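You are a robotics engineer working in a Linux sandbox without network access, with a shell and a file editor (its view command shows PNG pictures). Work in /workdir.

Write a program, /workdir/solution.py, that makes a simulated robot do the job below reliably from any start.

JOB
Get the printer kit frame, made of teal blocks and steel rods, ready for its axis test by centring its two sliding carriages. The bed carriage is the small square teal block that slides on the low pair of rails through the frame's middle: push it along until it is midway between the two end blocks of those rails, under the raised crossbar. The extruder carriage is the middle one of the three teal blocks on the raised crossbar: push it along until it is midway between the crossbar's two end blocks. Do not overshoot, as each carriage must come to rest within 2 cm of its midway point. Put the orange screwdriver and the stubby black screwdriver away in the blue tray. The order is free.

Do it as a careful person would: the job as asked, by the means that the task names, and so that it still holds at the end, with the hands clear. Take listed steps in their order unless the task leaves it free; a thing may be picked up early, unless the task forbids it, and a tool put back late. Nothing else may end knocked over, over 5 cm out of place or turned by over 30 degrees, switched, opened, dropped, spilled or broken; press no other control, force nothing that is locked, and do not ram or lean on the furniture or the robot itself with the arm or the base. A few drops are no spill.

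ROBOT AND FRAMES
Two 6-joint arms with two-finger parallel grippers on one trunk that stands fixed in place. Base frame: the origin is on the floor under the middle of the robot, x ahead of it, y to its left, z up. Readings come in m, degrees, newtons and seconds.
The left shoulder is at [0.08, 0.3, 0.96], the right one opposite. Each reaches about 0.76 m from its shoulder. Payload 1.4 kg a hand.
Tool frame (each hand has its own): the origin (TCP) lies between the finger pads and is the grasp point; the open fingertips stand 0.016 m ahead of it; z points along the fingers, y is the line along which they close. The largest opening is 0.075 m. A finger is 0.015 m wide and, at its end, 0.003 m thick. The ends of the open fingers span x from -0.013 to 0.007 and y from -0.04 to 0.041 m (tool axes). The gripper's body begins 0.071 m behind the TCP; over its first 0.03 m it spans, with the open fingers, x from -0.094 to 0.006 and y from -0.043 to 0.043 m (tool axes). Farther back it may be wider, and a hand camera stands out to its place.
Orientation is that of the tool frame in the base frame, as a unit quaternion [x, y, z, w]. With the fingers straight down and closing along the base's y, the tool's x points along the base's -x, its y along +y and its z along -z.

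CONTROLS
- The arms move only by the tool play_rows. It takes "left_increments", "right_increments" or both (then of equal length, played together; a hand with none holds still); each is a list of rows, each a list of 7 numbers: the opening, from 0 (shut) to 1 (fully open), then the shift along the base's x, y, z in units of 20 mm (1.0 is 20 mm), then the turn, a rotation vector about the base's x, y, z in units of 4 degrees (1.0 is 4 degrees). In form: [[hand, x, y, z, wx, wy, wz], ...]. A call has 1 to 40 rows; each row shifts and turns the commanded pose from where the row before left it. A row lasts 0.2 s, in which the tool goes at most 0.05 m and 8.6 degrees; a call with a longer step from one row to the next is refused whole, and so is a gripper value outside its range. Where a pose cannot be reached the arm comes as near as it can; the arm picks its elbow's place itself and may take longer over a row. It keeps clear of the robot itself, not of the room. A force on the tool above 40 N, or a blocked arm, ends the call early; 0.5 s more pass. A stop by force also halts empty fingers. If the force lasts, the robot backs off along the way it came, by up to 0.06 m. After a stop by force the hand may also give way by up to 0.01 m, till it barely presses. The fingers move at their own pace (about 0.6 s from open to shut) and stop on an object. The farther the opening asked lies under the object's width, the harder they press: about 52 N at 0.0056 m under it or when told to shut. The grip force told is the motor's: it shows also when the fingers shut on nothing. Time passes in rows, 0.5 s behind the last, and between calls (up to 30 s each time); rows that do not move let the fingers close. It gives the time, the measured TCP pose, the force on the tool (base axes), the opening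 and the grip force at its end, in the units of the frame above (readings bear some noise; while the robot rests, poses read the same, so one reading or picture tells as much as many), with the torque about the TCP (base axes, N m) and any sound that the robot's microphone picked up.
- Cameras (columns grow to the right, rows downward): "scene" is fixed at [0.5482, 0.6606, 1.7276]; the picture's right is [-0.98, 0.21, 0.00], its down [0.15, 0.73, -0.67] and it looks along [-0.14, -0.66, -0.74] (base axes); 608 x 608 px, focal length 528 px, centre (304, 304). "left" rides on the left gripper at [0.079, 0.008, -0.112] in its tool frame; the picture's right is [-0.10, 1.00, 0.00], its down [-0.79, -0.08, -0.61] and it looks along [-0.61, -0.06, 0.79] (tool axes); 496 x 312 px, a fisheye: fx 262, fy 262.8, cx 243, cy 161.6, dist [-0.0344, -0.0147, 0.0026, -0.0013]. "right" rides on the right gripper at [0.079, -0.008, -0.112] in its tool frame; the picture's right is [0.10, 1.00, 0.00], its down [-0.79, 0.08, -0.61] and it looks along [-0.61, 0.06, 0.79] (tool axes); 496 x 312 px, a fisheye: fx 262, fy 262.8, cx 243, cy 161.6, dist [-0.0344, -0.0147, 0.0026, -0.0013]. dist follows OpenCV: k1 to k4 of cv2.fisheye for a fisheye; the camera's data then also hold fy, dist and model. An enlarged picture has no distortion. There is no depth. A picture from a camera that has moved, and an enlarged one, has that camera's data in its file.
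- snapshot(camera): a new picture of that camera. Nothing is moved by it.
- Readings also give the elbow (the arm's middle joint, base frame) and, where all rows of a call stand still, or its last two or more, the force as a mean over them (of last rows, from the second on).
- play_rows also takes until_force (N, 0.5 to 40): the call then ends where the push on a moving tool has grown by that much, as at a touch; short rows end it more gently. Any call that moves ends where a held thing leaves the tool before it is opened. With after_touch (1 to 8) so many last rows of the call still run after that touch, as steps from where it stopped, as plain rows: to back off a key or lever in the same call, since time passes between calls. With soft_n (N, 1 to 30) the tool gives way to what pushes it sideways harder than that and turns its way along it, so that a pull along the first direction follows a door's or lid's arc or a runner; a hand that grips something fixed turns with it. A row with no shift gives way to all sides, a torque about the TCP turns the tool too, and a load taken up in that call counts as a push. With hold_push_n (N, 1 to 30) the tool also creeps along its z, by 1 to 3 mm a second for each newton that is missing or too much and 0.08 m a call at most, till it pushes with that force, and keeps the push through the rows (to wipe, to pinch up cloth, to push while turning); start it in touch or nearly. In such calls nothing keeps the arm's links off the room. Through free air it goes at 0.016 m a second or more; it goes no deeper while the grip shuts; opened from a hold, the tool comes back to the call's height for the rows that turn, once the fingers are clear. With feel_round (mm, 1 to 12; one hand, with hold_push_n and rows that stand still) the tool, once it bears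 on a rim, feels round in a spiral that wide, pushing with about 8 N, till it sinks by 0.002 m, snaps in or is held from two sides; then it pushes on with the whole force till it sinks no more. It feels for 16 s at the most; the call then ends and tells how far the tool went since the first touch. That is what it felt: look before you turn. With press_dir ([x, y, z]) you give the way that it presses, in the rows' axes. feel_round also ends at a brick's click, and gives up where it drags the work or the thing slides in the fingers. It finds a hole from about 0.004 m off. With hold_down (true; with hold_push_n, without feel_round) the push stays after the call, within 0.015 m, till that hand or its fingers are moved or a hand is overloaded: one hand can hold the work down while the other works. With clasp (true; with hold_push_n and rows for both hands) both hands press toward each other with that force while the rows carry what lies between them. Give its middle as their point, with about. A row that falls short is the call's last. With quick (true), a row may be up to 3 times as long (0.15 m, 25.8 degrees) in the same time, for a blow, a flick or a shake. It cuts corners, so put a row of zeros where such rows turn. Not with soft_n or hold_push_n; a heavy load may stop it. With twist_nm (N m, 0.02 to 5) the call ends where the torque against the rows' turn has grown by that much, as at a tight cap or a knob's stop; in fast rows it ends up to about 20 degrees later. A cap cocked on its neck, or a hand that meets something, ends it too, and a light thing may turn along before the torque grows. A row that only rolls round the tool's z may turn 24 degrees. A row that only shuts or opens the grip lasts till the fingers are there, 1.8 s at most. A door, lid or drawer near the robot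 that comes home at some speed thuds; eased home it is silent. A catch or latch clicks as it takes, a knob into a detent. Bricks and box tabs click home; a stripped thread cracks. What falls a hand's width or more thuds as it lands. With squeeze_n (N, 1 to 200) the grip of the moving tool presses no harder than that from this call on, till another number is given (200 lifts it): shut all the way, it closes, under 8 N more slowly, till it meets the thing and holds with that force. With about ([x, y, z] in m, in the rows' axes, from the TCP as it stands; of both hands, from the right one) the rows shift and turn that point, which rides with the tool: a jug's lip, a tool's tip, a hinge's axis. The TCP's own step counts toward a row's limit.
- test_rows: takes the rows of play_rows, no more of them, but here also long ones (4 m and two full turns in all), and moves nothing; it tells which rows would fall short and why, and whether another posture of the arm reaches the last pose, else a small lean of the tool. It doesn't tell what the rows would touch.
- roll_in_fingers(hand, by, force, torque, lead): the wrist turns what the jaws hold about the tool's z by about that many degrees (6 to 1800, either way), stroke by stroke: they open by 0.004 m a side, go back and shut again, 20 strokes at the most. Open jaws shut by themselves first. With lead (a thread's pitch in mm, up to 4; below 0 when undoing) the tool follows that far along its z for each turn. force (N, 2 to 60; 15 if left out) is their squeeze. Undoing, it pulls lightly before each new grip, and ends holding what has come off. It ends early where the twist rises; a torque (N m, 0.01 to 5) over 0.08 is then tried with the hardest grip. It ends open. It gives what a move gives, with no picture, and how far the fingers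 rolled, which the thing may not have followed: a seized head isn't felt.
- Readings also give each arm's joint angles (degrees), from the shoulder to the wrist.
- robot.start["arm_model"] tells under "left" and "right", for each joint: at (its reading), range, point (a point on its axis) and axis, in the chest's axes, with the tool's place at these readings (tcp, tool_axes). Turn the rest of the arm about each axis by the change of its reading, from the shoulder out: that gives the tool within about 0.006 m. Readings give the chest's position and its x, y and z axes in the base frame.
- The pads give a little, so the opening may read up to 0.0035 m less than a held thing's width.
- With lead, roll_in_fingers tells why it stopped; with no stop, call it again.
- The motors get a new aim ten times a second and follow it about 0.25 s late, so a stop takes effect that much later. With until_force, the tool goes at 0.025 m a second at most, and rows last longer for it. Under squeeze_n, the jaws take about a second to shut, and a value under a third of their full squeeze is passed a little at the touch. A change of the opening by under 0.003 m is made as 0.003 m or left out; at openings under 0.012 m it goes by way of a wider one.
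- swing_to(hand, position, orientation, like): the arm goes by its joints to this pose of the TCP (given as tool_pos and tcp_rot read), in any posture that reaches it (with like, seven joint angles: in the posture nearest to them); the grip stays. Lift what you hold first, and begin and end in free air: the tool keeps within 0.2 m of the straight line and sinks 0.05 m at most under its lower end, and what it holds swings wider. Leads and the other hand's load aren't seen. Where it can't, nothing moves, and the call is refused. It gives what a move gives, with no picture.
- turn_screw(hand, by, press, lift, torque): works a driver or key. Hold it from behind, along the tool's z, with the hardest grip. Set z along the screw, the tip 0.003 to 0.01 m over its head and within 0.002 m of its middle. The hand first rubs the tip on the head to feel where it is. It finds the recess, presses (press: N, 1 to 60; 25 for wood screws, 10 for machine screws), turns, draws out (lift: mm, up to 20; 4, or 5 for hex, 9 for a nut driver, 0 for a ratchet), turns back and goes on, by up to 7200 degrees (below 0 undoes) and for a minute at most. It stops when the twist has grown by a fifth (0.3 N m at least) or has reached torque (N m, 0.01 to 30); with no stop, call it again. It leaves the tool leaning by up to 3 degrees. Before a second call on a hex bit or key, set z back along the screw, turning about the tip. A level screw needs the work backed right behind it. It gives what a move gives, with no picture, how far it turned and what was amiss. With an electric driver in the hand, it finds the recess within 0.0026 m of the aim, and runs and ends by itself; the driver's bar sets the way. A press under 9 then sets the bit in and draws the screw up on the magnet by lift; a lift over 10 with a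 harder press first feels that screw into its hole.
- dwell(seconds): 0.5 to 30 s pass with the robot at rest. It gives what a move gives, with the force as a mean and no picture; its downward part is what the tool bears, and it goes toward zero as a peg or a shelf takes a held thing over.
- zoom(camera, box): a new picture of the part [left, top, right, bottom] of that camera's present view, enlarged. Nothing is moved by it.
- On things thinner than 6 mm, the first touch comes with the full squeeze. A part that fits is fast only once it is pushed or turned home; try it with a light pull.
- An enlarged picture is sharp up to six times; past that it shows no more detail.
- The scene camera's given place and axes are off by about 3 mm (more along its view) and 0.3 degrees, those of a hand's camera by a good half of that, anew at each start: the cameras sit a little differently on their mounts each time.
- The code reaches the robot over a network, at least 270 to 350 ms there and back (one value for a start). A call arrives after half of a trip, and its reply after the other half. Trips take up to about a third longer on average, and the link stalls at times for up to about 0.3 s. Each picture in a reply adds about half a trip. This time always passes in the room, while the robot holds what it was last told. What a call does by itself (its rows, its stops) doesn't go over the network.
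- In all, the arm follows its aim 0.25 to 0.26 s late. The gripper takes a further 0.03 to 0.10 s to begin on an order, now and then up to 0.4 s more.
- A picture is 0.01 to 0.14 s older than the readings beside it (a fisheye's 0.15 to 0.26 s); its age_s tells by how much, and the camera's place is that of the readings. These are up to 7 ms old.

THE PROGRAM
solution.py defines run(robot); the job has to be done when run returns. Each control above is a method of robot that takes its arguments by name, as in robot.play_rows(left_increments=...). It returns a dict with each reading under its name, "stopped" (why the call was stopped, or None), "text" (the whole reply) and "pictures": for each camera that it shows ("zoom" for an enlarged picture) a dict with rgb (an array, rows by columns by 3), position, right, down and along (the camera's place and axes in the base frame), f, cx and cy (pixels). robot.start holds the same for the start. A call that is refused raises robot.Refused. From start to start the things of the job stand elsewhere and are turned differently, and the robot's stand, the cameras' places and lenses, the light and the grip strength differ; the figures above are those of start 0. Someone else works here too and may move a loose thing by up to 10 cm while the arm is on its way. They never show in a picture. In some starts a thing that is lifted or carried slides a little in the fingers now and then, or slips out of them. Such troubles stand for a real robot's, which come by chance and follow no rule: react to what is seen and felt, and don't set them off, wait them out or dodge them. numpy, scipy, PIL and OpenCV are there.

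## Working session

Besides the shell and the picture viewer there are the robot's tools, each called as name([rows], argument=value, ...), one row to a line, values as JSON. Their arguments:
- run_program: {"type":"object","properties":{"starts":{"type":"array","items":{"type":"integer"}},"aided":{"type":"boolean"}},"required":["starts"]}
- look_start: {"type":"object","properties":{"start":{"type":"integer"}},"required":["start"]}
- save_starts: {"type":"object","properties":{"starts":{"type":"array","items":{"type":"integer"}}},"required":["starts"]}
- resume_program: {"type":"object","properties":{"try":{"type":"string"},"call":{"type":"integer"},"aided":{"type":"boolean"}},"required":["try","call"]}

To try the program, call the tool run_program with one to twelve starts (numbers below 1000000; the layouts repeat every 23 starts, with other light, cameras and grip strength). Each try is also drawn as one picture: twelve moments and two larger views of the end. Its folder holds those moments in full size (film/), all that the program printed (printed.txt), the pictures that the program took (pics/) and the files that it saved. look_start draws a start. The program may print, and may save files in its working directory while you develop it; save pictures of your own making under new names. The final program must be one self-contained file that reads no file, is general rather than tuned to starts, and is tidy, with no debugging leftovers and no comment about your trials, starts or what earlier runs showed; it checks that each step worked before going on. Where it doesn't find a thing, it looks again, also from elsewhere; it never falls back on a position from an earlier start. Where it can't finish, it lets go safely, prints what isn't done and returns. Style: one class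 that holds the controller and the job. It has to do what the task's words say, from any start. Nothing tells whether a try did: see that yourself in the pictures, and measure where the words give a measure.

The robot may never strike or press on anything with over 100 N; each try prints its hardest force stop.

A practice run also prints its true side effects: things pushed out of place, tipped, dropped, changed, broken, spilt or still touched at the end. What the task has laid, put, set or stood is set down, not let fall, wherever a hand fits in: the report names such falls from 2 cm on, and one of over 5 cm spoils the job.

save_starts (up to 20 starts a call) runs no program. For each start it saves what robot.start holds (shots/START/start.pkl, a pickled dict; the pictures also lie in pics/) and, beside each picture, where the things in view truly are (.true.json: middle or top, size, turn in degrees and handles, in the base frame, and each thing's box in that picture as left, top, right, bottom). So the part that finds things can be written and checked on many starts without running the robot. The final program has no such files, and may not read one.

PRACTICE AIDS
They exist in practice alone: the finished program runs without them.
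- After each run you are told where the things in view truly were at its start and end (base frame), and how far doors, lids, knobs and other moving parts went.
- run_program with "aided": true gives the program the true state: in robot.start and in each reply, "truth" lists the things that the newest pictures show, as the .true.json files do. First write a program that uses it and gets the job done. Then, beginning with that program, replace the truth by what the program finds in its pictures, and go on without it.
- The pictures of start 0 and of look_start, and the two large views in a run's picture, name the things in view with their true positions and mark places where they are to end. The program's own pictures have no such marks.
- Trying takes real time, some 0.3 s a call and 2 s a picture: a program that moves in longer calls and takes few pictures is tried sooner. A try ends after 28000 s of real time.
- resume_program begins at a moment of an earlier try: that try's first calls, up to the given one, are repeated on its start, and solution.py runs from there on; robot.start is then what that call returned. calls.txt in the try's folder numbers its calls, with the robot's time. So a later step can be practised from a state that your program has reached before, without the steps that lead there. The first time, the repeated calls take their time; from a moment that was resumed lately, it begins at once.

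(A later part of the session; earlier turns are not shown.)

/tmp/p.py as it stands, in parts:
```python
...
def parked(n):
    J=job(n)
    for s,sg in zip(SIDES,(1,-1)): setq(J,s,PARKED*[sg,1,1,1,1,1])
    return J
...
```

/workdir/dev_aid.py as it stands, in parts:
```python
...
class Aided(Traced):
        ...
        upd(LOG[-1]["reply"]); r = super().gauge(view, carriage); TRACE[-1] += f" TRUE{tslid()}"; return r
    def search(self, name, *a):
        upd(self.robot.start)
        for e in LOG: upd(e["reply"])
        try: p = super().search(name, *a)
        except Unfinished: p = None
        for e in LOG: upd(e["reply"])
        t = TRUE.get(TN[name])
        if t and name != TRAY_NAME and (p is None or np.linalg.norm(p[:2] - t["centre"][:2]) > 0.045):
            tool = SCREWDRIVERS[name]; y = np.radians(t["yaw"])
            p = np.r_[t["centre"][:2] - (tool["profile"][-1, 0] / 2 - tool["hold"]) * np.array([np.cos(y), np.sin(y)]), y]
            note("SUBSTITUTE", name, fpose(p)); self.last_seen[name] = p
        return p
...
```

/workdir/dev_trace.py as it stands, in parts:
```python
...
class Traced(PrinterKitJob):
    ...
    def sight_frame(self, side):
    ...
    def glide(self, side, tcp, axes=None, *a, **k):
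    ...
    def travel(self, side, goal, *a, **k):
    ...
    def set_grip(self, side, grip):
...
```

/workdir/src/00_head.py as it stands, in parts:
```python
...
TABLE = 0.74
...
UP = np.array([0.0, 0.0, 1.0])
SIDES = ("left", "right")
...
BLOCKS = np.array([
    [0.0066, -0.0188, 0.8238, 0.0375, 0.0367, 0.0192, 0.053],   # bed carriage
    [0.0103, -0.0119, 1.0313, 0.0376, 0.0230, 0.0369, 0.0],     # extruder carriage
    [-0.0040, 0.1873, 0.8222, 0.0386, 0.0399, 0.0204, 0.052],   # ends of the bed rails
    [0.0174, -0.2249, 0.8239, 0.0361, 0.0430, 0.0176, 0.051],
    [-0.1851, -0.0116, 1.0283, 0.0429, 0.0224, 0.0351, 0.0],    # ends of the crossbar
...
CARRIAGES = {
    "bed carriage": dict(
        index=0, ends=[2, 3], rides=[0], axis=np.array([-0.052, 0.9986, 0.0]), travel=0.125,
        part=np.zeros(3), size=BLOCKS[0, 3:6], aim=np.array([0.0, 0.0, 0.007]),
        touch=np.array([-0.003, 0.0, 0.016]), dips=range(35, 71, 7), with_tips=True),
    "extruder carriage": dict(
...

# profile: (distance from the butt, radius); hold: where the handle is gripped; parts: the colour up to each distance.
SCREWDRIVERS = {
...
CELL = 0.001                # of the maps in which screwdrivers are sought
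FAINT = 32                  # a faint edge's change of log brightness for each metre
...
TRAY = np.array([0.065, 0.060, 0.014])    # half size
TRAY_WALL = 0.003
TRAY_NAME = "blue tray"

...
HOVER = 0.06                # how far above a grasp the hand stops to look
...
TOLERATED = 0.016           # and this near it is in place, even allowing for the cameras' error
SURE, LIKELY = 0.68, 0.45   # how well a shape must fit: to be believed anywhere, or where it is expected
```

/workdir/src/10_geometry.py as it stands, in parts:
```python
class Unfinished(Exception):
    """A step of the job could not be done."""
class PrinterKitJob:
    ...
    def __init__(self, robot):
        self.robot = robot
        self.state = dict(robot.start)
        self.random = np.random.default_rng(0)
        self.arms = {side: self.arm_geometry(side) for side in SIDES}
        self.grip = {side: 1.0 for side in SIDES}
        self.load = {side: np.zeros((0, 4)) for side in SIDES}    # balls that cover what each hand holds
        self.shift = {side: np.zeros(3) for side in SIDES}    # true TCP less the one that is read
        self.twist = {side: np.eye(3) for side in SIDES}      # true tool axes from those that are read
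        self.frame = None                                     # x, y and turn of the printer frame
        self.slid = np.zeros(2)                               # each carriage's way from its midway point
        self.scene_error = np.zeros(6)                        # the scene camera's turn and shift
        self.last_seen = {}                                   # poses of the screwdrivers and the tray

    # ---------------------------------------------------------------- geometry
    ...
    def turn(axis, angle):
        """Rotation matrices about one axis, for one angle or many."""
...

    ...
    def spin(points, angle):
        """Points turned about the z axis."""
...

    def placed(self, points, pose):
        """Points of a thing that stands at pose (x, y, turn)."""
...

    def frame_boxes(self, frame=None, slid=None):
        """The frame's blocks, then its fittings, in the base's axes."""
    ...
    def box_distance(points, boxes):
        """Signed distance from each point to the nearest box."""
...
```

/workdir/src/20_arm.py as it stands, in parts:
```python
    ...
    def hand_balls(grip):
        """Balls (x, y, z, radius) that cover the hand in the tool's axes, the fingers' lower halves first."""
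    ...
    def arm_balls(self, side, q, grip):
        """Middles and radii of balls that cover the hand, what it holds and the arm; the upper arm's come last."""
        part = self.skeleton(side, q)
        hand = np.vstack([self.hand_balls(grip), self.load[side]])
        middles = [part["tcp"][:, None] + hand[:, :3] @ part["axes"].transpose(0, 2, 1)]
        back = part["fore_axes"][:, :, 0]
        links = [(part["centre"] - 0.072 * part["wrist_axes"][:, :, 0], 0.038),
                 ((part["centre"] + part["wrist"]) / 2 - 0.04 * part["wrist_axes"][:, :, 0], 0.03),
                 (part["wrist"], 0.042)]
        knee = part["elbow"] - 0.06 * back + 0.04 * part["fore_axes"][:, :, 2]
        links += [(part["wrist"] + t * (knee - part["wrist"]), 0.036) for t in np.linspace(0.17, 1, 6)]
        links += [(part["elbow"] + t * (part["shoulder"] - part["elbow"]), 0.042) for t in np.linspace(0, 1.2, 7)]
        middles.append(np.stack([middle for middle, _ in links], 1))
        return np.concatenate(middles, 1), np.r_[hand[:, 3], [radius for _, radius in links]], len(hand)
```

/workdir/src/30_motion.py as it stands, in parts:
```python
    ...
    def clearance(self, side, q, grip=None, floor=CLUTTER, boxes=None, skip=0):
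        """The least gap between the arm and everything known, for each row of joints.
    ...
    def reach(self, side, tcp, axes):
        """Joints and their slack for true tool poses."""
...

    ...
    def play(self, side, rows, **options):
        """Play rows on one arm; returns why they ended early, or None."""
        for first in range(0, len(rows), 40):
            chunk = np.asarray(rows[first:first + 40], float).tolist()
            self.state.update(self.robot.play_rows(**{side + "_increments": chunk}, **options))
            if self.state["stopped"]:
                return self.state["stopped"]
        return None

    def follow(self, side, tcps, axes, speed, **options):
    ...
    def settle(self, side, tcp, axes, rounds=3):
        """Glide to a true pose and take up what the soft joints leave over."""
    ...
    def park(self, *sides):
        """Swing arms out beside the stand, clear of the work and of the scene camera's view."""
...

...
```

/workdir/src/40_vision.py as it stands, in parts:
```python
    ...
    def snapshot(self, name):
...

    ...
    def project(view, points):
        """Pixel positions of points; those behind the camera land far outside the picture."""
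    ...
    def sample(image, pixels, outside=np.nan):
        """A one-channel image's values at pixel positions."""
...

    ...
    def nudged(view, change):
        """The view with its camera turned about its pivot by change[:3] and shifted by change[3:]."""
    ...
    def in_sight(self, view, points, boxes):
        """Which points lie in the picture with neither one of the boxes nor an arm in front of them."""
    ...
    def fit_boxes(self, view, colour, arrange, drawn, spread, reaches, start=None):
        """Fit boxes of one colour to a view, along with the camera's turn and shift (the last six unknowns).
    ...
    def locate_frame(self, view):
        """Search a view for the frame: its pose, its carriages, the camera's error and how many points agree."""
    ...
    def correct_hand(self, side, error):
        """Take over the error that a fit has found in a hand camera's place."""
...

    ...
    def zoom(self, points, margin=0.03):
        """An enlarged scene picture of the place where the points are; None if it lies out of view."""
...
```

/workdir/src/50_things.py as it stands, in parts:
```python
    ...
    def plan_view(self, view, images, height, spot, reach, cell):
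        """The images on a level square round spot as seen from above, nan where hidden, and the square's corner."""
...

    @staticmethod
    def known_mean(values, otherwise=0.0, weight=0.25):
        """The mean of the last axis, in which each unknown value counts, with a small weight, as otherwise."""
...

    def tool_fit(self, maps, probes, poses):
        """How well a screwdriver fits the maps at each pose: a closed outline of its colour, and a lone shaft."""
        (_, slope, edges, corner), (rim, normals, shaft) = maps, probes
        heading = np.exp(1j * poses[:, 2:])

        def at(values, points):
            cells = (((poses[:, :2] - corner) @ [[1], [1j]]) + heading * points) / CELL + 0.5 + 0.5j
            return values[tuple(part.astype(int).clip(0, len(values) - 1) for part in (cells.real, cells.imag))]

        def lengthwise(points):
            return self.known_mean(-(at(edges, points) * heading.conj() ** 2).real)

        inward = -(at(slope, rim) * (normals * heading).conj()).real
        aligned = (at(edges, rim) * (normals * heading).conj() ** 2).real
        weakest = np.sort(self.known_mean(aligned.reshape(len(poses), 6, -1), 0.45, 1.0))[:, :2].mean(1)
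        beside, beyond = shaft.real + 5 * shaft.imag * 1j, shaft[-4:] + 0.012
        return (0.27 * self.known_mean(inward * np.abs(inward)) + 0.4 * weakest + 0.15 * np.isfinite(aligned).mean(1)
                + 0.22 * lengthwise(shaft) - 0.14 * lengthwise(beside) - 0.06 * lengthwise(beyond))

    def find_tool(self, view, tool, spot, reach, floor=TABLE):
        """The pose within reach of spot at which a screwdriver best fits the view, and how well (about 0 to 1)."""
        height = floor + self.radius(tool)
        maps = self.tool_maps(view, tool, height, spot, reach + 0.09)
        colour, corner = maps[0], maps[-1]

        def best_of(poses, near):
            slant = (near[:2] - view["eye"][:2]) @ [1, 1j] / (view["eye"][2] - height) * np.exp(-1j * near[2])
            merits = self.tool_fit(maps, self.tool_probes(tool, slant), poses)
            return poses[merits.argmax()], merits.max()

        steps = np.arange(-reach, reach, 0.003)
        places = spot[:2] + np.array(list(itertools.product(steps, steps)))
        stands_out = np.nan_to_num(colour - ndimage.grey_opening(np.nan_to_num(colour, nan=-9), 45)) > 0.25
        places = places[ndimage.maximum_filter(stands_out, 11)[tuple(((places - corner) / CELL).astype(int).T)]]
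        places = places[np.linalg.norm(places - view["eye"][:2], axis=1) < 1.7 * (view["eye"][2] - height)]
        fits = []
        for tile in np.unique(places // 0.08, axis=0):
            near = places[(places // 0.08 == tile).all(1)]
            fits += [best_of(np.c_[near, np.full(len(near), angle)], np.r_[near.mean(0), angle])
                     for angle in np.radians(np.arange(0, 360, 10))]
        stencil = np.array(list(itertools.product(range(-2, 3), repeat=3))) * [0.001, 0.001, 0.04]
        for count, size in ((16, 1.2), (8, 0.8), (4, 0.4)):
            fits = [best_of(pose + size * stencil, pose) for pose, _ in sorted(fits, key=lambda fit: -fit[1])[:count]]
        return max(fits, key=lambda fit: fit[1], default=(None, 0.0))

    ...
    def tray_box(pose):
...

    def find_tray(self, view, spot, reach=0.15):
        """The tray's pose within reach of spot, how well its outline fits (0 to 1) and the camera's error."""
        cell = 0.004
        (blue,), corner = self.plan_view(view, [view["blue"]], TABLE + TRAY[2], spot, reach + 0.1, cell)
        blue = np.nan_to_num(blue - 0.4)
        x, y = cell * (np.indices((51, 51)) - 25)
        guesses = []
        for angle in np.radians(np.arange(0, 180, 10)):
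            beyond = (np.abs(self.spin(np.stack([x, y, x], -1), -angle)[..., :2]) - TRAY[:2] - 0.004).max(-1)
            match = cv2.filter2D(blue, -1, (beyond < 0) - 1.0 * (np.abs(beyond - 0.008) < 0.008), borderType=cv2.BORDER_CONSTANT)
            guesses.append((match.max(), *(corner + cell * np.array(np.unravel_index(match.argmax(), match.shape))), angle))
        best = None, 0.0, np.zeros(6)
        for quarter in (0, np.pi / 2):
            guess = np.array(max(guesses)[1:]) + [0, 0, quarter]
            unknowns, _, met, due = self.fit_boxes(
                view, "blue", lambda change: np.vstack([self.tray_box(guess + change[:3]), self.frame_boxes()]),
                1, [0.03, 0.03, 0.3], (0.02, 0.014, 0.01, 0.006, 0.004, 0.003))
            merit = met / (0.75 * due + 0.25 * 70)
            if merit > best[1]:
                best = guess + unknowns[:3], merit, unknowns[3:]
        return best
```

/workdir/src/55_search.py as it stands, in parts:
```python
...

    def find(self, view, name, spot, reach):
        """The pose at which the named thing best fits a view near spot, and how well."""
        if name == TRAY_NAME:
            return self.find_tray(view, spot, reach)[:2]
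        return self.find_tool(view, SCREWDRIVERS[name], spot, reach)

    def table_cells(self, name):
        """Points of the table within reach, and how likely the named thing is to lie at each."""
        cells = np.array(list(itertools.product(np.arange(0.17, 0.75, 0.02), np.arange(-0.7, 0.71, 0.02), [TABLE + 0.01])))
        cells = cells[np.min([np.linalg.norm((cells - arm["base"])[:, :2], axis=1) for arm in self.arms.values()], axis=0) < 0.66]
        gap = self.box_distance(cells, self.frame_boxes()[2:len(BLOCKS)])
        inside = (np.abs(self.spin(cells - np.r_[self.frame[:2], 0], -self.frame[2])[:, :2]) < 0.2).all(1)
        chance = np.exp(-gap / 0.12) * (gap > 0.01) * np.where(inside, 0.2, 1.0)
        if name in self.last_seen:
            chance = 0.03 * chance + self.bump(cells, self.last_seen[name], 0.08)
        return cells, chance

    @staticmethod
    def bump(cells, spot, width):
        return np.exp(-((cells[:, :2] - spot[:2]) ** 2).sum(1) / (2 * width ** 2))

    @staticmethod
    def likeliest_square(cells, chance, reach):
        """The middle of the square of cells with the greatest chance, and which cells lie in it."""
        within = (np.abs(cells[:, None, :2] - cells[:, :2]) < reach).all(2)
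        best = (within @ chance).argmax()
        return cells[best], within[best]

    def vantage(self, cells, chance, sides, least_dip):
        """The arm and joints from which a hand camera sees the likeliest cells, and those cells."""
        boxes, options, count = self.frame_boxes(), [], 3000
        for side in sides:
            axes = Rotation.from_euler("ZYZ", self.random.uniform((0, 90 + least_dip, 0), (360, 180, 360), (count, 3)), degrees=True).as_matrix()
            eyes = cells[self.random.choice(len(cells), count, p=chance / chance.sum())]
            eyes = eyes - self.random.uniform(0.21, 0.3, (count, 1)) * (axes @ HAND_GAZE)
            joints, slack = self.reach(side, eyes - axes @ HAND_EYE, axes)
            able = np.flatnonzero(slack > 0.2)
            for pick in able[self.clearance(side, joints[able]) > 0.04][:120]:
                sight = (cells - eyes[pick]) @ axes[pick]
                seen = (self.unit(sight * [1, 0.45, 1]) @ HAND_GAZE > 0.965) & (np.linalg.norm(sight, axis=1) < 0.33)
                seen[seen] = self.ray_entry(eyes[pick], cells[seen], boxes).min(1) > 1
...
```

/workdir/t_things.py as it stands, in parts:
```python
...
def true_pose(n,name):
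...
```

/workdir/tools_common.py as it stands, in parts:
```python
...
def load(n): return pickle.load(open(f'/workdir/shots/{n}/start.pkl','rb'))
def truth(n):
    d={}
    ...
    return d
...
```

```bash
cd /workdir && python3 - <<'E'
import re
s=open('src/50_things.py').read()
a=s.index("    def tool_fit"); b=s.index("    def find_tool")
s=s[:a]+'''    def tool_fit(self, maps, probes, poses):
        """How well a screwdriver fits the maps at each pose: a closed outline of its colour, and a lone shaft."""
        (colour, slope, edges, corner), (rim, normals, shaft) = maps, probes
        heading = np.exp(1j * poses[:, 2:])

        def at(values, points):
            cells = ((poses[:, :2] - corner) @ [[1], [1j]] + heading * points) / CELL + 0.5 + 0.5j
            return values[tuple(part.astype(int).clip(0, len(values) - 1) for part in (cells.real, cells.imag))]

        def lengthwise(points):
            return self.known_mean(-(at(edges, points) * heading.conj() ** 2).real)

        def weakest(values, otherwise):
            sixths = self.known_mean(values.reshape(len(poses), 6, -1), otherwise, 1.0)
            return np.sort(sixths)[:, :2].mean(1)

        inward = -(at(slope, rim) * (normals * heading).conj()).real
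        aligned = (at(edges, rim) * (normals * heading).conj() ** 2).real
        filled = np.clip(2 * (at(colour, rim - 0.004 * normals) - at(colour, rim + 0.005 * normals)), -1, 1)
        return (0.25 * self.known_mean(inward * np.abs(inward)) + 0.08 * weakest(filled, 0.6)
                + 0.16 * self.known_mean(aligned) + 0.23 * weakest(aligned, 0.45) + 0.11 * np.isfinite(aligned).mean(1)
                + 0.2 * lengthwise(shaft) - 0.17 * lengthwise(shaft.real + 5j * shaft.imag))

'''+s[b:]
a=s.index("    def find_tray")
s=s[:a]+'''    def find_tray(self, view, spot, reach):
        """The tray's pose within reach of spot, how well its outline fits (0 to 1) and the camera's error."""
        cell, border = 0.004, 25
        (blue,), corner = self.plan_view(view, [view["blue"]], TABLE + TRAY[2], spot, reach + border * cell, cell)
        x, y = cell * (np.indices((2 * border + 1,) * 2) - border)
        guesses = []
        for angle in np.radians(np.arange(0, 180, 10)):
            beyond = (np.abs(self.spin(np.stack([x, y, x], -1), -angle)[..., :2]) - TRAY[:2] - 0.004).max(-1)
            shape = (beyond < 0) - 1.0 * (np.abs(beyond - 0.008) < 0.008)
            match = cv2.filter2D(np.nan_to_num(blue - 0.4), -1, shape)[border:-border, border:-border]
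            place = corner + cell * (border + np.array(np.unravel_index(match.argmax(), match.shape)))
            guesses.append((match.max(), *place, angle))
        fits = []
        for quarter in (0, np.pi / 2):
            guess = np.array(max(guesses)[1:]) + [0, 0, quarter]
            unknowns, _, met, due = self.fit_boxes(
                view, "blue", lambda change: np.vstack([self.tray_box(guess + change[:3]), self.frame_boxes()]),
                1, [0.03, 0.03, 0.3], (0.02, 0.014, 0.01, 0.006, 0.004, 0.003))
            fits.append((guess + unknowns[:3], met / (0.75 * due + 18), unknowns[3:]))
        return max(fits, key=lambda fit: fit[1])
'''
s=s.replace("def find_tool(self, view, tool, spot, reach, floor=TABLE):","def find_tool(self, view, tool, spot, reach):").replace("height = floor + self.radius(tool)","height = TABLE + self.radius(tool)")
open('src/50_things.py','w').write(s)

s=open('src/00_head.py').read()
a=s.index("# profile:"); b=s.index("CELL = ")
s=s[:a]+'''# profile: (distance from the butt, radius).  hold: the grip point, which a screwdriver's pose refers to.
# handle: the length that has the colour.
SCREWDRIVERS = {
    "orange screwdriver": dict(
        profile=np.array([(0.0, 0.0055), (0.0035, 0.0075), (0.018, 0.0082), (0.035, 0.0076), (0.050, 0.005),
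                          (0.057, 0.0058), (0.065, 0.003), (0.066, 0.002), (0.112, 0.002)]),
        hold=0.028, colour="orange", handle=0.0535),
    "stubby black screwdriver": dict(
        profile=np.array([(0.0, 0.010), (0.003, 0.0118), (0.016, 0.0128), (0.028, 0.0114), (0.039, 0.009),
                          (0.046, 0.0095), (0.054, 0.0035), (0.056, 0.0022), (0.072, 0.0022)]),
        hold=0.019, colour="dark", handle=0.054),
}
'''+s[b:]
s=s.replace("TRAY_WALL = 0.003\n","TRAY_WALL, TRAY_FLOOR = 0.003, 0.004\n")
s=s.replace("SURE, LIKELY = 0.68, 0.45   # how well a shape must fit: to be believed anywhere, or where it is expected","SURE, LIKELY = 0.67, 0.47   # how well a shape must fit: to be believed anywhere, or where it is expected")
open('src/00_head.py','w').write(s)

s=open('src/10_geometry.py').read()
s=s.replace("        self.load = {side: np.zeros((0, 4)) for side in SIDES}    # balls that cover what each hand holds\n","        self.hold = None                                      # how a hand holds a screwdriver, while it does\n")
s=s.replace("        self.last_seen = {}                                   # poses of the screwdrivers and the tray\n","        self.poses = {}                                       # where the screwdrivers and the tray are known to be\n        self.hints = {}                                       # roughly where a thing is to be sought\n")
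open('src/10_geometry.py','w').write(s)
s=open('src/20_arm.py').read()
s=s.replace("        hand = np.vstack([self.hand_balls(grip), self.load[side]])\n","        hand = self.hand_balls(grip)\n        if self.hold and self.hold[\"side\"] == side:\n            hand = np.vstack([hand, self.hold[\"balls\"]])\n")
open('src/20_arm.py','w').write(s)
s=open('src/30_motion.py').read()
s=s.replace('''            self.state.update(self.robot.play_rows(**{side + "_increments": chunk}, **options))
''','''            try:
                self.state.update(self.robot.play_rows(**{side + "_increments": chunk}, **options))
            except self.robot.Refused as refusal:
                return f"refused: {refusal}"
''')
open('src/30_motion.py','w').write(s)

s=open('src/55_search.py').read()
a=s.index("    def find(self"); b=s.index("    @staticmethod\n    def bump")
s=s[:a]+'''    def find(self, view, name, spot, reach):
        """The pose at which the named thing best fits a view near spot, how well, and the camera's error."""
        if name == TRAY_NAME:
            return self.find_tray(view, spot, reach)
        return *self.find_tool(view, SCREWDRIVERS[name], spot, reach), np.zeros(6)

    def spot(self, view, name, spot=None):
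        """Seek a thing in a view, where it is expected and then round spot; its best pose and that pose's merit.

        A pose that is sure enough is noted; what lies in the tray goes along with the tray.
        """
        expected, fits = self.poses.get(name), []
        if expected is not None:
            pose, merit, error = self.find(view, name, expected, 0.02)
            fits.append((pose, merit + SURE - LIKELY, error))
        if expected is None or merit < SURE:
            fits.append(self.find(view, name, expected if spot is None else spot, 0.14))
        pose, merit, error = max(fits, key=lambda fit: fit[1])
        if merit > SURE:
            if name == TRAY_NAME and expected is not None:
                for inside in filter(self.in_tray, SCREWDRIVERS):
                    self.poses[inside] = self.poses[inside] + (pose - expected) * [1, 1, 0]
            self.poses[name] = self.hints[name] = pose
            if view["name"] != "scene":
                self.correct_hand(view["name"], error)
                view.update(self.nudged(view, error))
        return pose, merit

    def in_tray(self, name):
        """Whether both ends of a screwdriver are known to lie within the tray."""
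        if name not in self.poses or TRAY_NAME not in self.poses:
            return False
        ends = self.placed(self.tool_balls(SCREWDRIVERS[name])[[0, -1], :3], self.poses[name]) + (TABLE + 0.01) * UP
        return bool((self.box_distance(ends, self.tray_box(self.poses[TRAY_NAME])) < 0).all())

    def table_cells(self, name):
        """Points of the table within reach, and how likely the named thing is to lie at each."""
        cells = np.array(list(itertools.product(np.arange(0.17, 0.75, 0.02), np.arange(-0.7, 0.71, 0.02), [TABLE + 0.01])))
        cells = cells[np.min([np.hypot(*(cells - arm["base"]).T[:2]) for arm in self.arms.values()], axis=0) < 0.66]
        gap = self.box_distance(cells, self.frame_boxes()[2:len(BLOCKS)])
        inside = (np.abs(self.spin(cells - np.r_[self.frame[:2], 0], -self.frame[2])[:, :2]) < 0.2).all(1)
        chance = np.exp(-gap / 0.12) * (gap > 0.01) * np.where(inside, 0.2, 1.0)
        if name in self.hints:
            chance = 0.02 * chance + self.bump(cells, self.hints[name], 0.07)
        return cells, chance

'''+s[b:]
a=s.index("    def search(self")
s=s[:a]+'''    def search(self, name):
        """Find a thing on the table: in enlarged scene pictures while they promise enough, then through the hands."""
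        if not self.hold:
            self.park(*SIDES)
        cells, chance = self.table_cells(name)
        whole = self.snapshot("scene")
        in_scene = self.in_sight(whole, cells, self.frame_boxes())
        if name == TRAY_NAME:
            chance *= 0.02 + self.sample(whole["blue"], self.project(whole, cells), 0)
        for _ in range(LOOKS):
            spot, square = self.likeliest_square(cells, chance * in_scene, 0.12)
            if (chance * in_scene)[square].sum() > 0.07 * chance.sum():
                view, seen, lure = self.zoom(cells[square], 0.05), square & in_scene, 15
                in_scene &= ~square
            else:
                side, joints, seen = self.vantage(cells, chance, [self.hold["side"]] if self.hold else SIDES, 55)
                self.park(self.other(side))
                self.travel(side, joints)
                view, lure = self.sight_frame(side), 6
                spot, square = self.likeliest_square(cells, chance * seen, 0.12)
                in_scene[:] = False
            pose, merit = self.spot(view, name, spot)
            if merit > SURE:
                return
            chance[seen & square] *= 0.1
            if merit > LIKELY:
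                chance *= 1 + lure * self.bump(cells, pose, 0.025)
        self.poses.pop(name, None)
        raise Unfinished(f"the {name} was not found")

    def sight(self, side, *names):
        """Look for things below a hand, and search for those it does not see; whether all lay where expected."""
        view, expected = self.sight_frame(side), dict(self.poses)
        missing = [name for name in names if self.spot(view, name, self.hints[name])[1] <= SURE]
        for name in missing:
            self.search(name)
        return not missing and all(name in expected and np.hypot(*(self.poses[name] - expected[name])[:2]) < 0.025
                                   for name in names)
'''
open('src/55_search.py','w').write(s)
s=open('src/00_head.py').read()
s=s.rstrip('\n')+"\nLOOKS, ATTEMPTS = 14, 8      # at most, for one search and for one screwdriver\n"
open('src/00_head.py','w').write(s)
E
cat > src/70_tools.py <<'E'

    # ---------------------------------------------------------------- planning grasps and berths

    @staticmethod
    def radius(tool):
        return tool["profile"][:, 1].max()

    @staticmethod
    def tool_balls(tool):
        """Balls that cover a screwdriver, along its own x from its grip point."""
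        along = np.linspace(0.006, tool["profile"][-1, 0] - 0.002, 9)
        return np.c_[along - tool["hold"], np.zeros((9, 2)), np.interp(along, *tool["profile"].T) + 0.001]

    def opening(self, tool, play):
        """The grip at which each finger stands that far off a screwdriver's handle."""
        return 2 * (self.radius(tool) + play) / 0.075

    def tray_walls(self):
        walls = [(sign * (TRAY[0] - TRAY_WALL / 2), 0, TRAY[2], TRAY_WALL / 2, *TRAY[1:]) for sign in (-1, 1)]
        walls += [(0, sign * (TRAY[1] - TRAY_WALL / 2), TRAY[2], TRAY[0], TRAY_WALL / 2, TRAY[2]) for sign in (-1, 1)]
        return self.standing(walls, self.poses[TRAY_NAME])

    def standing(self, parts, pose):
        """Boxes for the parts (middle and half size) of a thing that stands on the table."""
        parts = np.array(parts)
        return np.c_[self.placed(parts[:, :3], pose) + TABLE * UP, parts[:, 3:], np.full(len(parts), pose[2])]

    def other_tools(self, name):
        """Boxes for the known screwdrivers but the named one; they are slim, since a light brush does no harm."""
        boxes = [np.zeros((0, 7))]
        for other in SCREWDRIVERS.keys() & self.poses.keys() - {name}:
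            tool, radius = SCREWDRIVERS[other], self.radius(SCREWDRIVERS[other])
            parts = [(half - tool["hold"], 0, radius, half - 0.003, width, width)
                     for half, width in ((tool["handle"] / 2, radius - 0.003), (tool["profile"][-1, 0] / 2, 0.0))]
            boxes.append(self.standing(parts, self.poses[other]))
        return np.vstack(boxes)

    def grasps(self, tool, play):
        """Ways to grip a screwdriver with the fingertips at the table, in its own axes.

        They are the TCPs, the tool axes, the ways by which the hand comes and goes, and each one's worth.
        """
        rows = np.array(list(itertools.product(range(-24, 25, 4), range(-54, 55, 9), (0, 180), (-0.01, 0, 0.01), (0, 1))))
        axes = Rotation.from_euler("XYZ", rows[:, :3] + [0, 180, 0], degrees=True).as_matrix()
        pitch, roll, upright = np.abs(axes[:, 2].T)
        depth = (self.radius(tool) - 0.001 - 0.008 * pitch - (self.radius(tool) + play + 0.003) * roll) / upright
        tcps = rows[:, 3:4] * [1, 0, 0] + 0.003 * axes[:, :, 0] - (0.016 - depth)[:, None] * axes[:, :, 2]
        aways = np.where(rows[:, 4:] > 0, UP, -axes[:, :, 2])
        bite = depth + 0.006 * pitch
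        worth = 2 * np.minimum(bite, 0.01) + 0.03 * upright - 0.3 * np.abs(rows[:, 3]) + 1.5 * play
        return tcps[bite > 0], axes[bite > 0], aways[bite > 0], worth[bite > 0]

    def hand_pose(self, tool, own_tcp, own_axes, pose, floor=TABLE):
        """The TCP and tool axes for holds on a screwdriver that lies at pose (either may be many)."""
        pose = np.transpose(pose)
        middle = np.stack(np.broadcast_arrays(pose[0], pose[1], floor + self.radius(tool)), -1)
        return middle + self.spin(own_tcp, pose[2]), self.turn(UP, pose[2]) @ own_axes

    def rate_descents(self, name, side, tcps, axes, aways, play):
        """For tool poses reached along given ways: the joints at the top, the room on the way and the arm's ease."""
        boxes = np.vstack([self.frame_boxes(), self.tray_walls(), self.other_tools(name)])
        joints, slack = zip(*[self.reach(side, tcps + lift * aways, axes) for lift in (0.0, HOVER / 2, HOVER)])
        slack = np.min(slack, axis=0)
        room = np.where(slack > 0.05, np.inf, -np.inf)
        for q in joints:
            able = room > -0.003
            if able.any():
                gaps = self.clearance(side, q[able], self.opening(SCREWDRIVERS[name], play), boxes=boxes, floor=0.0)
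                room[able] = np.minimum(room[able], gaps)
        return joints[-1], room, 0.03 * np.minimum(slack, 0.3) - 0.002 * np.abs(joints[0][:, 4:]).sum(1)

    def rate_grasps(self, name, side, own_tcps, own_axes, own_aways, play):
        """As rate_descents, for grasps of a screwdriver where it lies, with the room that it has when lifted."""
        tool, pose = SCREWDRIVERS[name], self.poses[name]
        aways, balls = self.spin(own_aways, pose[2]), self.tool_balls(tool)
        joints, room, ease = self.rate_descents(name, side, *self.hand_pose(tool, own_tcps, own_axes, pose), aways, play)
        lying = self.placed(balls[:, :3], pose) + (TABLE + self.radius(tool)) * UP
        for lift in (0.02, 0.04, HOVER):
            gaps = self.box_distance(lying + lift * aways[:, None], self.frame_boxes()) - balls[:, 3]
            room = np.minimum(room, gaps.min(1) + 0.004)
        return joints, room, ease

    def best_grasps(self, name, side):
        """A hand's best grasps of a screwdriver, no two with the same tool axes."""
        plans = []
        for play in (0.006, 0.01):
            tcps, axes, aways, worth = self.grasps(SCREWDRIVERS[name], play)
            joints, room, ease = self.rate_grasps(name, side, tcps, axes, aways, play)
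            merit = worth + ease + 2 * np.minimum(room, 0.01) + 0.5 * np.minimum(room, 0.03)
            plans += [dict(name=name, side=side, own_tcp=tcps[i], own_axes=axes[i], own_away=aways[i], play=play,
                           joints=joints[i], merit=merit[i]) for i in np.flatnonzero(room > 0.001)]
        plans.sort(key=lambda plan: plan["merit"])
        distinct = {plan["own_axes"].tobytes(): plan for plan in plans}
        return sorted(distinct.values(), key=lambda plan: -plan["merit"])[:30]

    def plan_grasp(self, name):
        """The best grasp of a screwdriver that leads to the tray, or else to a stopover on the way there."""
        plans = [plan for side in SIDES for plan in self.best_grasps(name, side)]
        options = [(plan["merit"] - 0.025 * detour, plan, detour) for plan in plans for detour in (False, True)]
        berths = {}
        for _, plan, detour in sorted(options, key=lambda option: -option[0]):
            if detour not in berths:
                berths[detour] = self.stopovers(name) if detour else self.tray_berths(name)
            berth = self.plan_berth(plan, berths[detour], 0.004)
            if berth:
                return dict(plan, stopover=berth if detour else None)
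        raise Unfinished("neither hand can take it from where it lies")

    def tray_berths(self, name):
        """Poses in the tray where a screwdriver keeps clear of the walls and the other one, their worth and floor."""
        balls, tray = self.tool_balls(SCREWDRIVERS[name]), self.poses[TRAY_NAME]
        steps = np.arange(-0.04, 0.041, 0.005)
        poses = np.array(list(itertools.product(steps, steps, np.radians(np.arange(0, 360, 6)))))
        poses = np.c_[self.placed(poses, tray)[:, :2], poses[:, 2] + tray[2]]
        points = self.spin(balls[:, :3], poses[:, 2:]) + poses[:, None] * [1, 1, 0] + (TABLE + TRAY[2]) * UP
        inside = (self.box_distance(points, self.tray_box(tray)) < 0).all(1)
        boxes = np.vstack([self.tray_walls(), self.other_tools(name)])
        room = (self.box_distance(points[inside], boxes) - balls[:, 3]).min(1)
        best = np.argsort(-room)[:min(600, (room > 0.002).sum())]
        return poses[inside][best], 2 * np.minimum(room[best], 0.014), TABLE + TRAY_FLOOR

    def stopovers(self, name):
        """Poses on bare table between a screwdriver and the tray, their worth and floor."""
        balls, cell = self.tool_balls(SCREWDRIVERS[name]), 0.003
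        start, tray = (np.r_[self.poses[thing][:2], TABLE] for thing in (name, TRAY_NAME))
        self.park(*SIDES)
        view, length = self.zoom([start, tray], 0.1), np.linalg.norm(tray - start)
        shade = cv2.GaussianBlur(view["dark"], (0, 0), 1.5)
        (shade,), corner = self.plan_view(view, [shade], TABLE, (start + tray) / 2, length / 2 + 0.16, cell)
        bare = cell * ndimage.distance_transform_edt(np.hypot(*np.gradient(shade, cell)) < FAINT)
        poses = np.array(list(itertools.product(np.arange(0.04, max(length, 0.05), 0.02), (-0.03, 0.0, 0.03),
                                                np.radians(np.arange(0, 360, 20)))))
        heading = np.arctan2(*(tray - start)[1::-1])
        worth = 0.05 * poses[:, 0]
        poses[:, :2] = self.placed(poses, [*start[:2], heading])[:, :2]
        cells = ((self.spin(balls[:, :3], poses[:, 2:]) + poses[:, None])[..., :2] - corner) / cell
        room = (bare[tuple(np.moveaxis(cells.round().astype(int), -1, 0))] - balls[:, 3]).min(1)
        return poses[room > 0.012], (worth + 2 * np.minimum(room, 0.03))[room > 0.012], TABLE

    def plan_berth(self, grasp, berths, margin):
        """The best berth at which a hand with that grasp keeps the margin; None if there is none."""
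        name, (poses, worth, floor) = grasp["name"], berths
        if not len(poses):
            return None
        tcps, axes = self.hand_pose(SCREWDRIVERS[name], grasp["own_tcp"], grasp["own_axes"], poses, floor)
        joints, room, ease = self.rate_descents(name, grasp["side"], tcps, axes, UP, RELEASE)
        best = np.where(room > margin, worth + np.minimum(room, 0.016) + ease, -np.inf).argmax()
        if room[best] <= margin:
            return None
        return dict(pose=poses[best], tcp=tcps[best], axes=axes[best], away=UP, joints=joints[best])

    # ---------------------------------------------------------------- picking and placing

    def holds(self, side, name):
        """Whether the shut fingers stand as far apart as a screwdriver's handle keeps them."""
        radius = self.radius(SCREWDRIVERS[name])
        return 0.9 * radius < self.state[side + "_opening"] < 2 * radius + 0.005

    def pick(self, name):
        """Grip a screwdriver by its handle and lift it, with a look before each step down."""
        tool, grasp = SCREWDRIVERS[name], self.plan_grasp(name)
        side, own = grasp["side"], [grasp[key][None] for key in ("own_tcp", "own_axes", "own_away")]
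        self.park(self.other(side))
        self.set_grip(side, self.opening(tool, grasp["play"]))
        self.travel(side, grasp["joints"])
        for lift, rounds in ((HOVER, 2), (0.028, 2), (-0.002, 2)):
            before = self.poses[name]
            if not self.sight(side, name) or np.cos(self.poses[name][2] - before[2]) < 0.93:
                raise Unfinished("it kept being found elsewhere")
            joints, room, _ = self.rate_grasps(name, side, *own, grasp["play"])
            if room[0] < -0.002:
                raise Unfinished("it lies too near other things")
            tcp, axes = self.hand_pose(tool, grasp["own_tcp"], grasp["own_axes"], self.poses[name])
            away = self.spin(grasp["own_away"], self.poses[name][2])
            self.settle(side, tcp + lift * away, axes, rounds)
        self.set_grip(side, 0.0)
        balls = self.tool_balls(tool)
        balls[:, :3] = (balls[:, :3] - grasp["own_tcp"]) @ grasp["own_axes"]
        origin = dict(pose=self.poses.pop(name), tcp=tcp, axes=axes, away=away, joints=joints[0])
        self.hold = dict(grasp, balls=balls, origin=origin)
        self.check_hold()
        self.settle(side, tcp + HOVER * away, axes, 1)
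        self.check_hold()

    def check_hold(self):
        if not self.holds(self.hold["side"], self.hold["name"]):
            raise Unfinished("it would not stay in the fingers")

    def reach_tray(self):
        """Bring what is held over its berth in the tray, with a look at the tray before each step; that berth."""
        side, name, steps = self.hold["side"], self.hold["name"], 0
        for _ in range(ATTEMPTS):
            berth = self.plan_berth(self.hold, self.tray_berths(name), -0.002)
            if berth is None:
                raise Unfinished("the hand that holds it finds no room in the tray")
            tcp, axes = self.pose(side)
            above = berth["tcp"] + HOVER * UP
            if np.linalg.norm(above - tcp) > 0.03 or np.trace(berth["axes"].T @ axes) < 2.9:
                self.travel(side, berth["joints"])
            else:
                self.settle(side, above, berth["axes"], 2)
            tray = self.poses[TRAY_NAME]
            steps = steps + 1 if self.sight(side, TRAY_NAME) else 0
            if steps > 1:
                moved = (self.poses[TRAY_NAME] - tray) * [1, 1, 0]
                return dict(berth, pose=berth["pose"] + moved, tcp=berth["tcp"] + moved)
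        raise Unfinished("the tray could not be made out")

    def lay(self, berth):
        """Lower what is held on to a berth below it and let go."""
        side, name = self.hold["side"], self.hold["name"]
        for lift in (HOVER, 0.032, 0.001):
            self.check_hold()
            self.settle(side, berth["tcp"] + lift * berth["away"], berth["axes"], 2)
        self.release(berth["away"])
        self.poses[name] = self.hints[name] = berth["pose"]

    def release(self, away):
        """Open the fingers a little and lift them off."""
        side, name = self.hold["side"], self.hold["name"]
        self.hints[name] = self.pose(side)[0]
        self.set_grip(side, self.opening(SCREWDRIVERS[name], RELEASE))
        self.hold = None
        self.glide(side, self.pose(side)[0] + HOVER * away)

    def let_go(self):
        """Put back what is held, or failing that set it down where it is."""
        try:
            if self.hold:
                self.check_hold()
                self.travel(self.hold["side"], self.hold["origin"]["joints"])
                self.lay(self.hold["origin"])
        except Unfinished:
            side, origin = self.hold["side"], self.hold["origin"]
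            if self.holds(side, self.hold["name"]):
                self.glide(side, np.r_[self.pose(side)[0][:2], origin["tcp"][2]], until_force=15)
            self.release(origin["away"])

    def put_away(self, name):
        """Move a screwdriver until a look shows it lying in the tray."""
        trouble = "it does not lie in the tray"
        for attempt in range(ATTEMPTS + 1):
            for thing in (TRAY_NAME, name):
                if thing not in self.poses or not attempt:
                    self.search(thing)
            if self.in_tray(name):
                return
            if attempt == ATTEMPTS:
                raise Unfinished(trouble)
            try:
                self.pick(name)
                side, stopover = self.hold["side"], self.hold["stopover"]
                if stopover:
                    self.travel(side, stopover["joints"])
                    self.sight_frame(side)
                self.lay(stopover or self.reach_tray())
                self.sight(side, *([name] if stopover else [TRAY_NAME, name]))
            except Unfinished as reason:
                trouble = str(reason)
                self.let_go()
E
cat > src/80_job.py <<'E'

    # ---------------------------------------------------------------- the job

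    def find_frame(self):
        """Find the printer frame and its carriages: with the scene camera, or else with a hand's."""
        for name in ("scene", "scene", *SIDES):
            found = self.locate_frame(self.snapshot(name))
            if found and found["met"] > max(40, 0.4 * found["due"]):
                self.frame, self.slid = found["frame"], found["slid"]
                if name == "scene":
                    self.scene_error = found["error"]
                return
        raise Unfinished("the printer frame was not found")

    def run(self):
        """Do each step, then go over them all again until a round finds every one in order."""
        try:
            self.find_frame()
        except Unfinished as reason:
            print(f"Nothing is done: {reason}.")
            return
        steps = [(name, self.centre) for name in CARRIAGES] + [(name, self.put_away) for name in SCREWDRIVERS]
        for rounds in range(3):
            undone = {}
            for name, step in steps:
                try:
                    step(name)
                except Unfinished as reason:
                    undone[name] = reason
            if rounds and not undone:
                break
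        try:
            self.park(*SIDES)
        except Unfinished as reason:
            undone["clearing the hands"] = reason
        for name, reason in undone.items():
            print(f"Not done: {name}: {reason}.")
        if not undone:
            print("Both carriages are centred and both screwdrivers lie in the blue tray.")
E
sed -i 's/^HOVER = 0.06 .*/&\nRELEASE = 0.004             # how far each finger opens to let go in the tray/' src/00_head.py
sed -i 's/last_seen/poses/g' dev_trace.py dev_aid.py
./build.sh; cat > /tmp/p2.py <<'E'
import sys; sys.path.insert(0,'/workdir'); sys.path.insert(0,'/tmp')
from p import *
for n in map(int,sys.argv[1:]):
    J=parked(n); J.slid[:]=0; tr=truth(n)['finished parts tray']; J.poses[TRAY_NAME]=np.r_[tr['centre'][:2],np.radians(tr['yaw'])]; out=[]
    J.stopovers=lambda name:(np.array([[.35,.08,a] for a in np.arange(0,6.2,.3)]),0,TABLE)
    for name in SCREWDRIVERS:
        J.poses[name]=true_pose(n,name); t=time.time()
        try: g=J.plan_grasp(name)
        except Unfinished as e: out.append('FAIL'); continue
        r=J.rate_grasps(name,g['side'],*[g[k][None] for k in('own_tcp','own_axes','own_away')],g['play'])[1]
        B=J.tray_berths(name); b=J.plan_berth(g,B,0) if not g['stopover'] else None
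        out+=['|',g['side'][0],g['own_axes'][:,2].round(2),g['own_tcp'][0].round(3),g['own_away'][2].round(1),g['play'],(r*1000).round(),round(g['merit'],3)]
        if b:
            J.poses[name]=b['pose']; out+=[(B[1][(B[0]==b['pose']).all(1)]*500).round(),(J.rate_descents(name,g['side'],b['tcp'][None],b['axes'][None],UP,RELEASE)[1]*1000).round()]
        else: out.append('RELAY')
        out.append(round(time.time()-t,1))
    print(n,*out)
E
export OMP_NUM_THREADS=1 OPENBLAS_NUM_THREADS=1; (python3 /tmp/p2.py $(seq 0 11) > /tmp/o1 2>&1 & python3 /tmp/p2.py $(seq 12 22) > /tmp/o2 2>&1; wait); cat /tmp/o1 /tmp/o2
```

```text
0 | l [ 0.16  0.14 -0.98] -0.005 1.0 0.01 [11.] 0.087 [14.] [16.] 0.7 | r [ 0.    0.21 -0.98] -0.003 1.0 0.01 [19.] 0.094 [3.] [6.] 0.5
1 | l [ 0.31  0.13 -0.94] 0.003 1.0 0.01 [11.] 0.082 [14.] [18.] 0.6 | r [ 0.    0.14 -0.99] -0.003 1.0 0.01 [14.] 0.095 [10.] [4.] 0.6
2 | r [ 0.31  0.07 -0.95] 0.003 1.0 0.006 [11.] 0.075 [14.] [21.] 0.5 | r [ 0.    0.14 -0.99] -0.003 1.0 0.01 [14.] 0.096 [10.] [4.] 0.6
3 | l [ 0.31  0.13 -0.94] 0.003 1.0 0.01 [11.] 0.082 [11.] [17.] 0.5 | r [ 0.    0.14 -0.99] -0.003 1.0 0.01 [14.] 0.095 [3.] [8.] 0.5
4 | l [ 0.31  0.13 -0.94] 0.003 1.0 0.01 [11.] 0.082 [12.] [16.] 0.5 | r [ 0.    0.14 -0.99] -0.003 1.0 0.01 [14.] 0.095 [11.] [3.] 0.6
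5 | l [ 0.16  0.14 -0.98] -0.005 1.0 0.01 [11.] 0.087 [12.] [17.] 0.5 | r [ 0.    0.21 -0.98] -0.003 1.0 0.01 [19.] 0.094 [12.] [6.] 0.6
6 | l [-0.16  0.14 -0.98] -0.001 1.0 0.01 [14.] 0.088 [14.] [22.] 0.6 | l [ 0.31  0.13 -0.94] -0.006 0.9 0.01 [14.] 0.095 [9.] [3.] 0.6
7 | r [-0.16  0.27 -0.95] -0.0 0.9 0.01 [23.] 0.084 [14.] [21.] 0.6 | r [ 0.    0.14 -0.99] -0.003 1.0 0.01 [14.] 0.096 [11.] [7.] 0.6
8 | l [ 0.31  0.13 -0.94] 0.003 1.0 0.01 [11.] 0.082 [11.] [3.] 0.5 | r [ 0.    0.21 -0.98] -0.003 1.0 0.01 [19.] 0.094 [13.] [6.] 0.6
9 | r [-0.16  0.27 -0.95] -0.0 0.9 0.01 [19.] 0.081 [14.] [21.] 0.6 | r [ 0.    0.14 -0.99] -0.003 1.0 0.01 [14.] 0.096 [11.] [7.] 0.6
10 | l [ 0.16  0.14 -0.98] -0.005 1.0 0.01 [11.] 0.087 [8.] [18.] 0.5 | r [ 0.    0.21 -0.98] -0.003 1.0 0.01 [19.] 0.094 [12.] [4.] 0.6
11 | l [ 0.16  0.14 -0.98] -0.005 1.0 0.01 [11.] 0.087 [14.] [17.] 0.6 | r [-0.16  0.27 -0.95] -0.001 1.0 0.01 [24.] 0.091 [3.] [4.] 0.5
12 | l [ 0.31  0.13 -0.94] 0.003 1.0 0.01 [11.] 0.082 [14.] [21.] 0.6 | r [ 0.    0.14 -0.99] -0.003 1.0 0.01 [14.] 0.095 [9.] [9.] 0.6
13 | r [-0.16  0.27 -0.95] -0.0 0.9 0.01 [23.] 0.084 [14.] [21.] 0.6 | r [ 0.    0.14 -0.99] -0.003 1.0 0.01 [14.] 0.096 [11.] [7.] 0.6
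14 | r [-0.16  0.27 -0.95] -0.0 0.9 0.01 [23.] 0.084 [14.] [19.] 0.6 | r [ 0.    0.14 -0.99] -0.003 1.0 0.01 [14.] 0.096 [10.] [4.] 0.6
15 | l [ 0.31  0.13 -0.94] 0.003 1.0 0.01 [11.] 0.082 [14.] [21.] 0.6 | r [ 0.    0.14 -0.99] -0.003 1.0 0.01 [14.] 0.095 [10.] [6.] 0.6
16 | r [-0.16  0.27 -0.95] -0.0 0.9 0.01 [18.] 0.081 [14.] [19.] 0.6 | r [ 0.    0.14 -0.99] -0.003 1.0 0.01 [14.] 0.096 [12.] [2.] 0.6
17 | r [-0.16  0.27 -0.95] -0.0 0.9 0.01 [18.] 0.081 [14.] [21.] 0.6 | r [ 0.    0.14 -0.99] -0.003 1.0 0.01 [14.] 0.096 [11.] [7.] 0.6
18 | l [ 0.31  0.13 -0.94] 0.003 1.0 0.01 [11.] 0.082 [12.] [15.] 0.5 | r [ 0.    0.14 -0.99] -0.003 1.0 0.01 [14.] 0.095 [12.] [7.] 0.7
19 | l [ 0.16  0.14 -0.98] -0.005 1.0 0.01 [11.] 0.087 [14.] [17.] 0.6 | l [ 0.59  0.17 -0.79] -0.01 0.8 0.01 [12.] 0.08 [8.] [4.] 0.8
20 | l [ 0.16  0.14 -0.98] -0.005 1.0 0.01 [11.] 0.087 [14.] [17.] 0.6 | r [ 0.    0.34 -0.94] -0.003 0.9 0.01 [26.] 0.089 [3.] [10.] 0.6
21 | r [ 0.16  0.21 -0.97] -0.005 1.0 0.01 [11.] 0.081 [14.] [16.] 0.6 | r [ 0.    0.14 -0.99] -0.003 1.0 0.01 [14.] 0.096 [11.] [7.] 0.7
22 | l [ 0.31  0.13 -0.94] 0.003 1.0 0.01 [11.] 0.082 [13.] [22.] 0.6 | r [ 0.    0.14 -0.99] -0.003 1.0 0.01 [14.] 0.095 [12.] [6.] 0.6
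```

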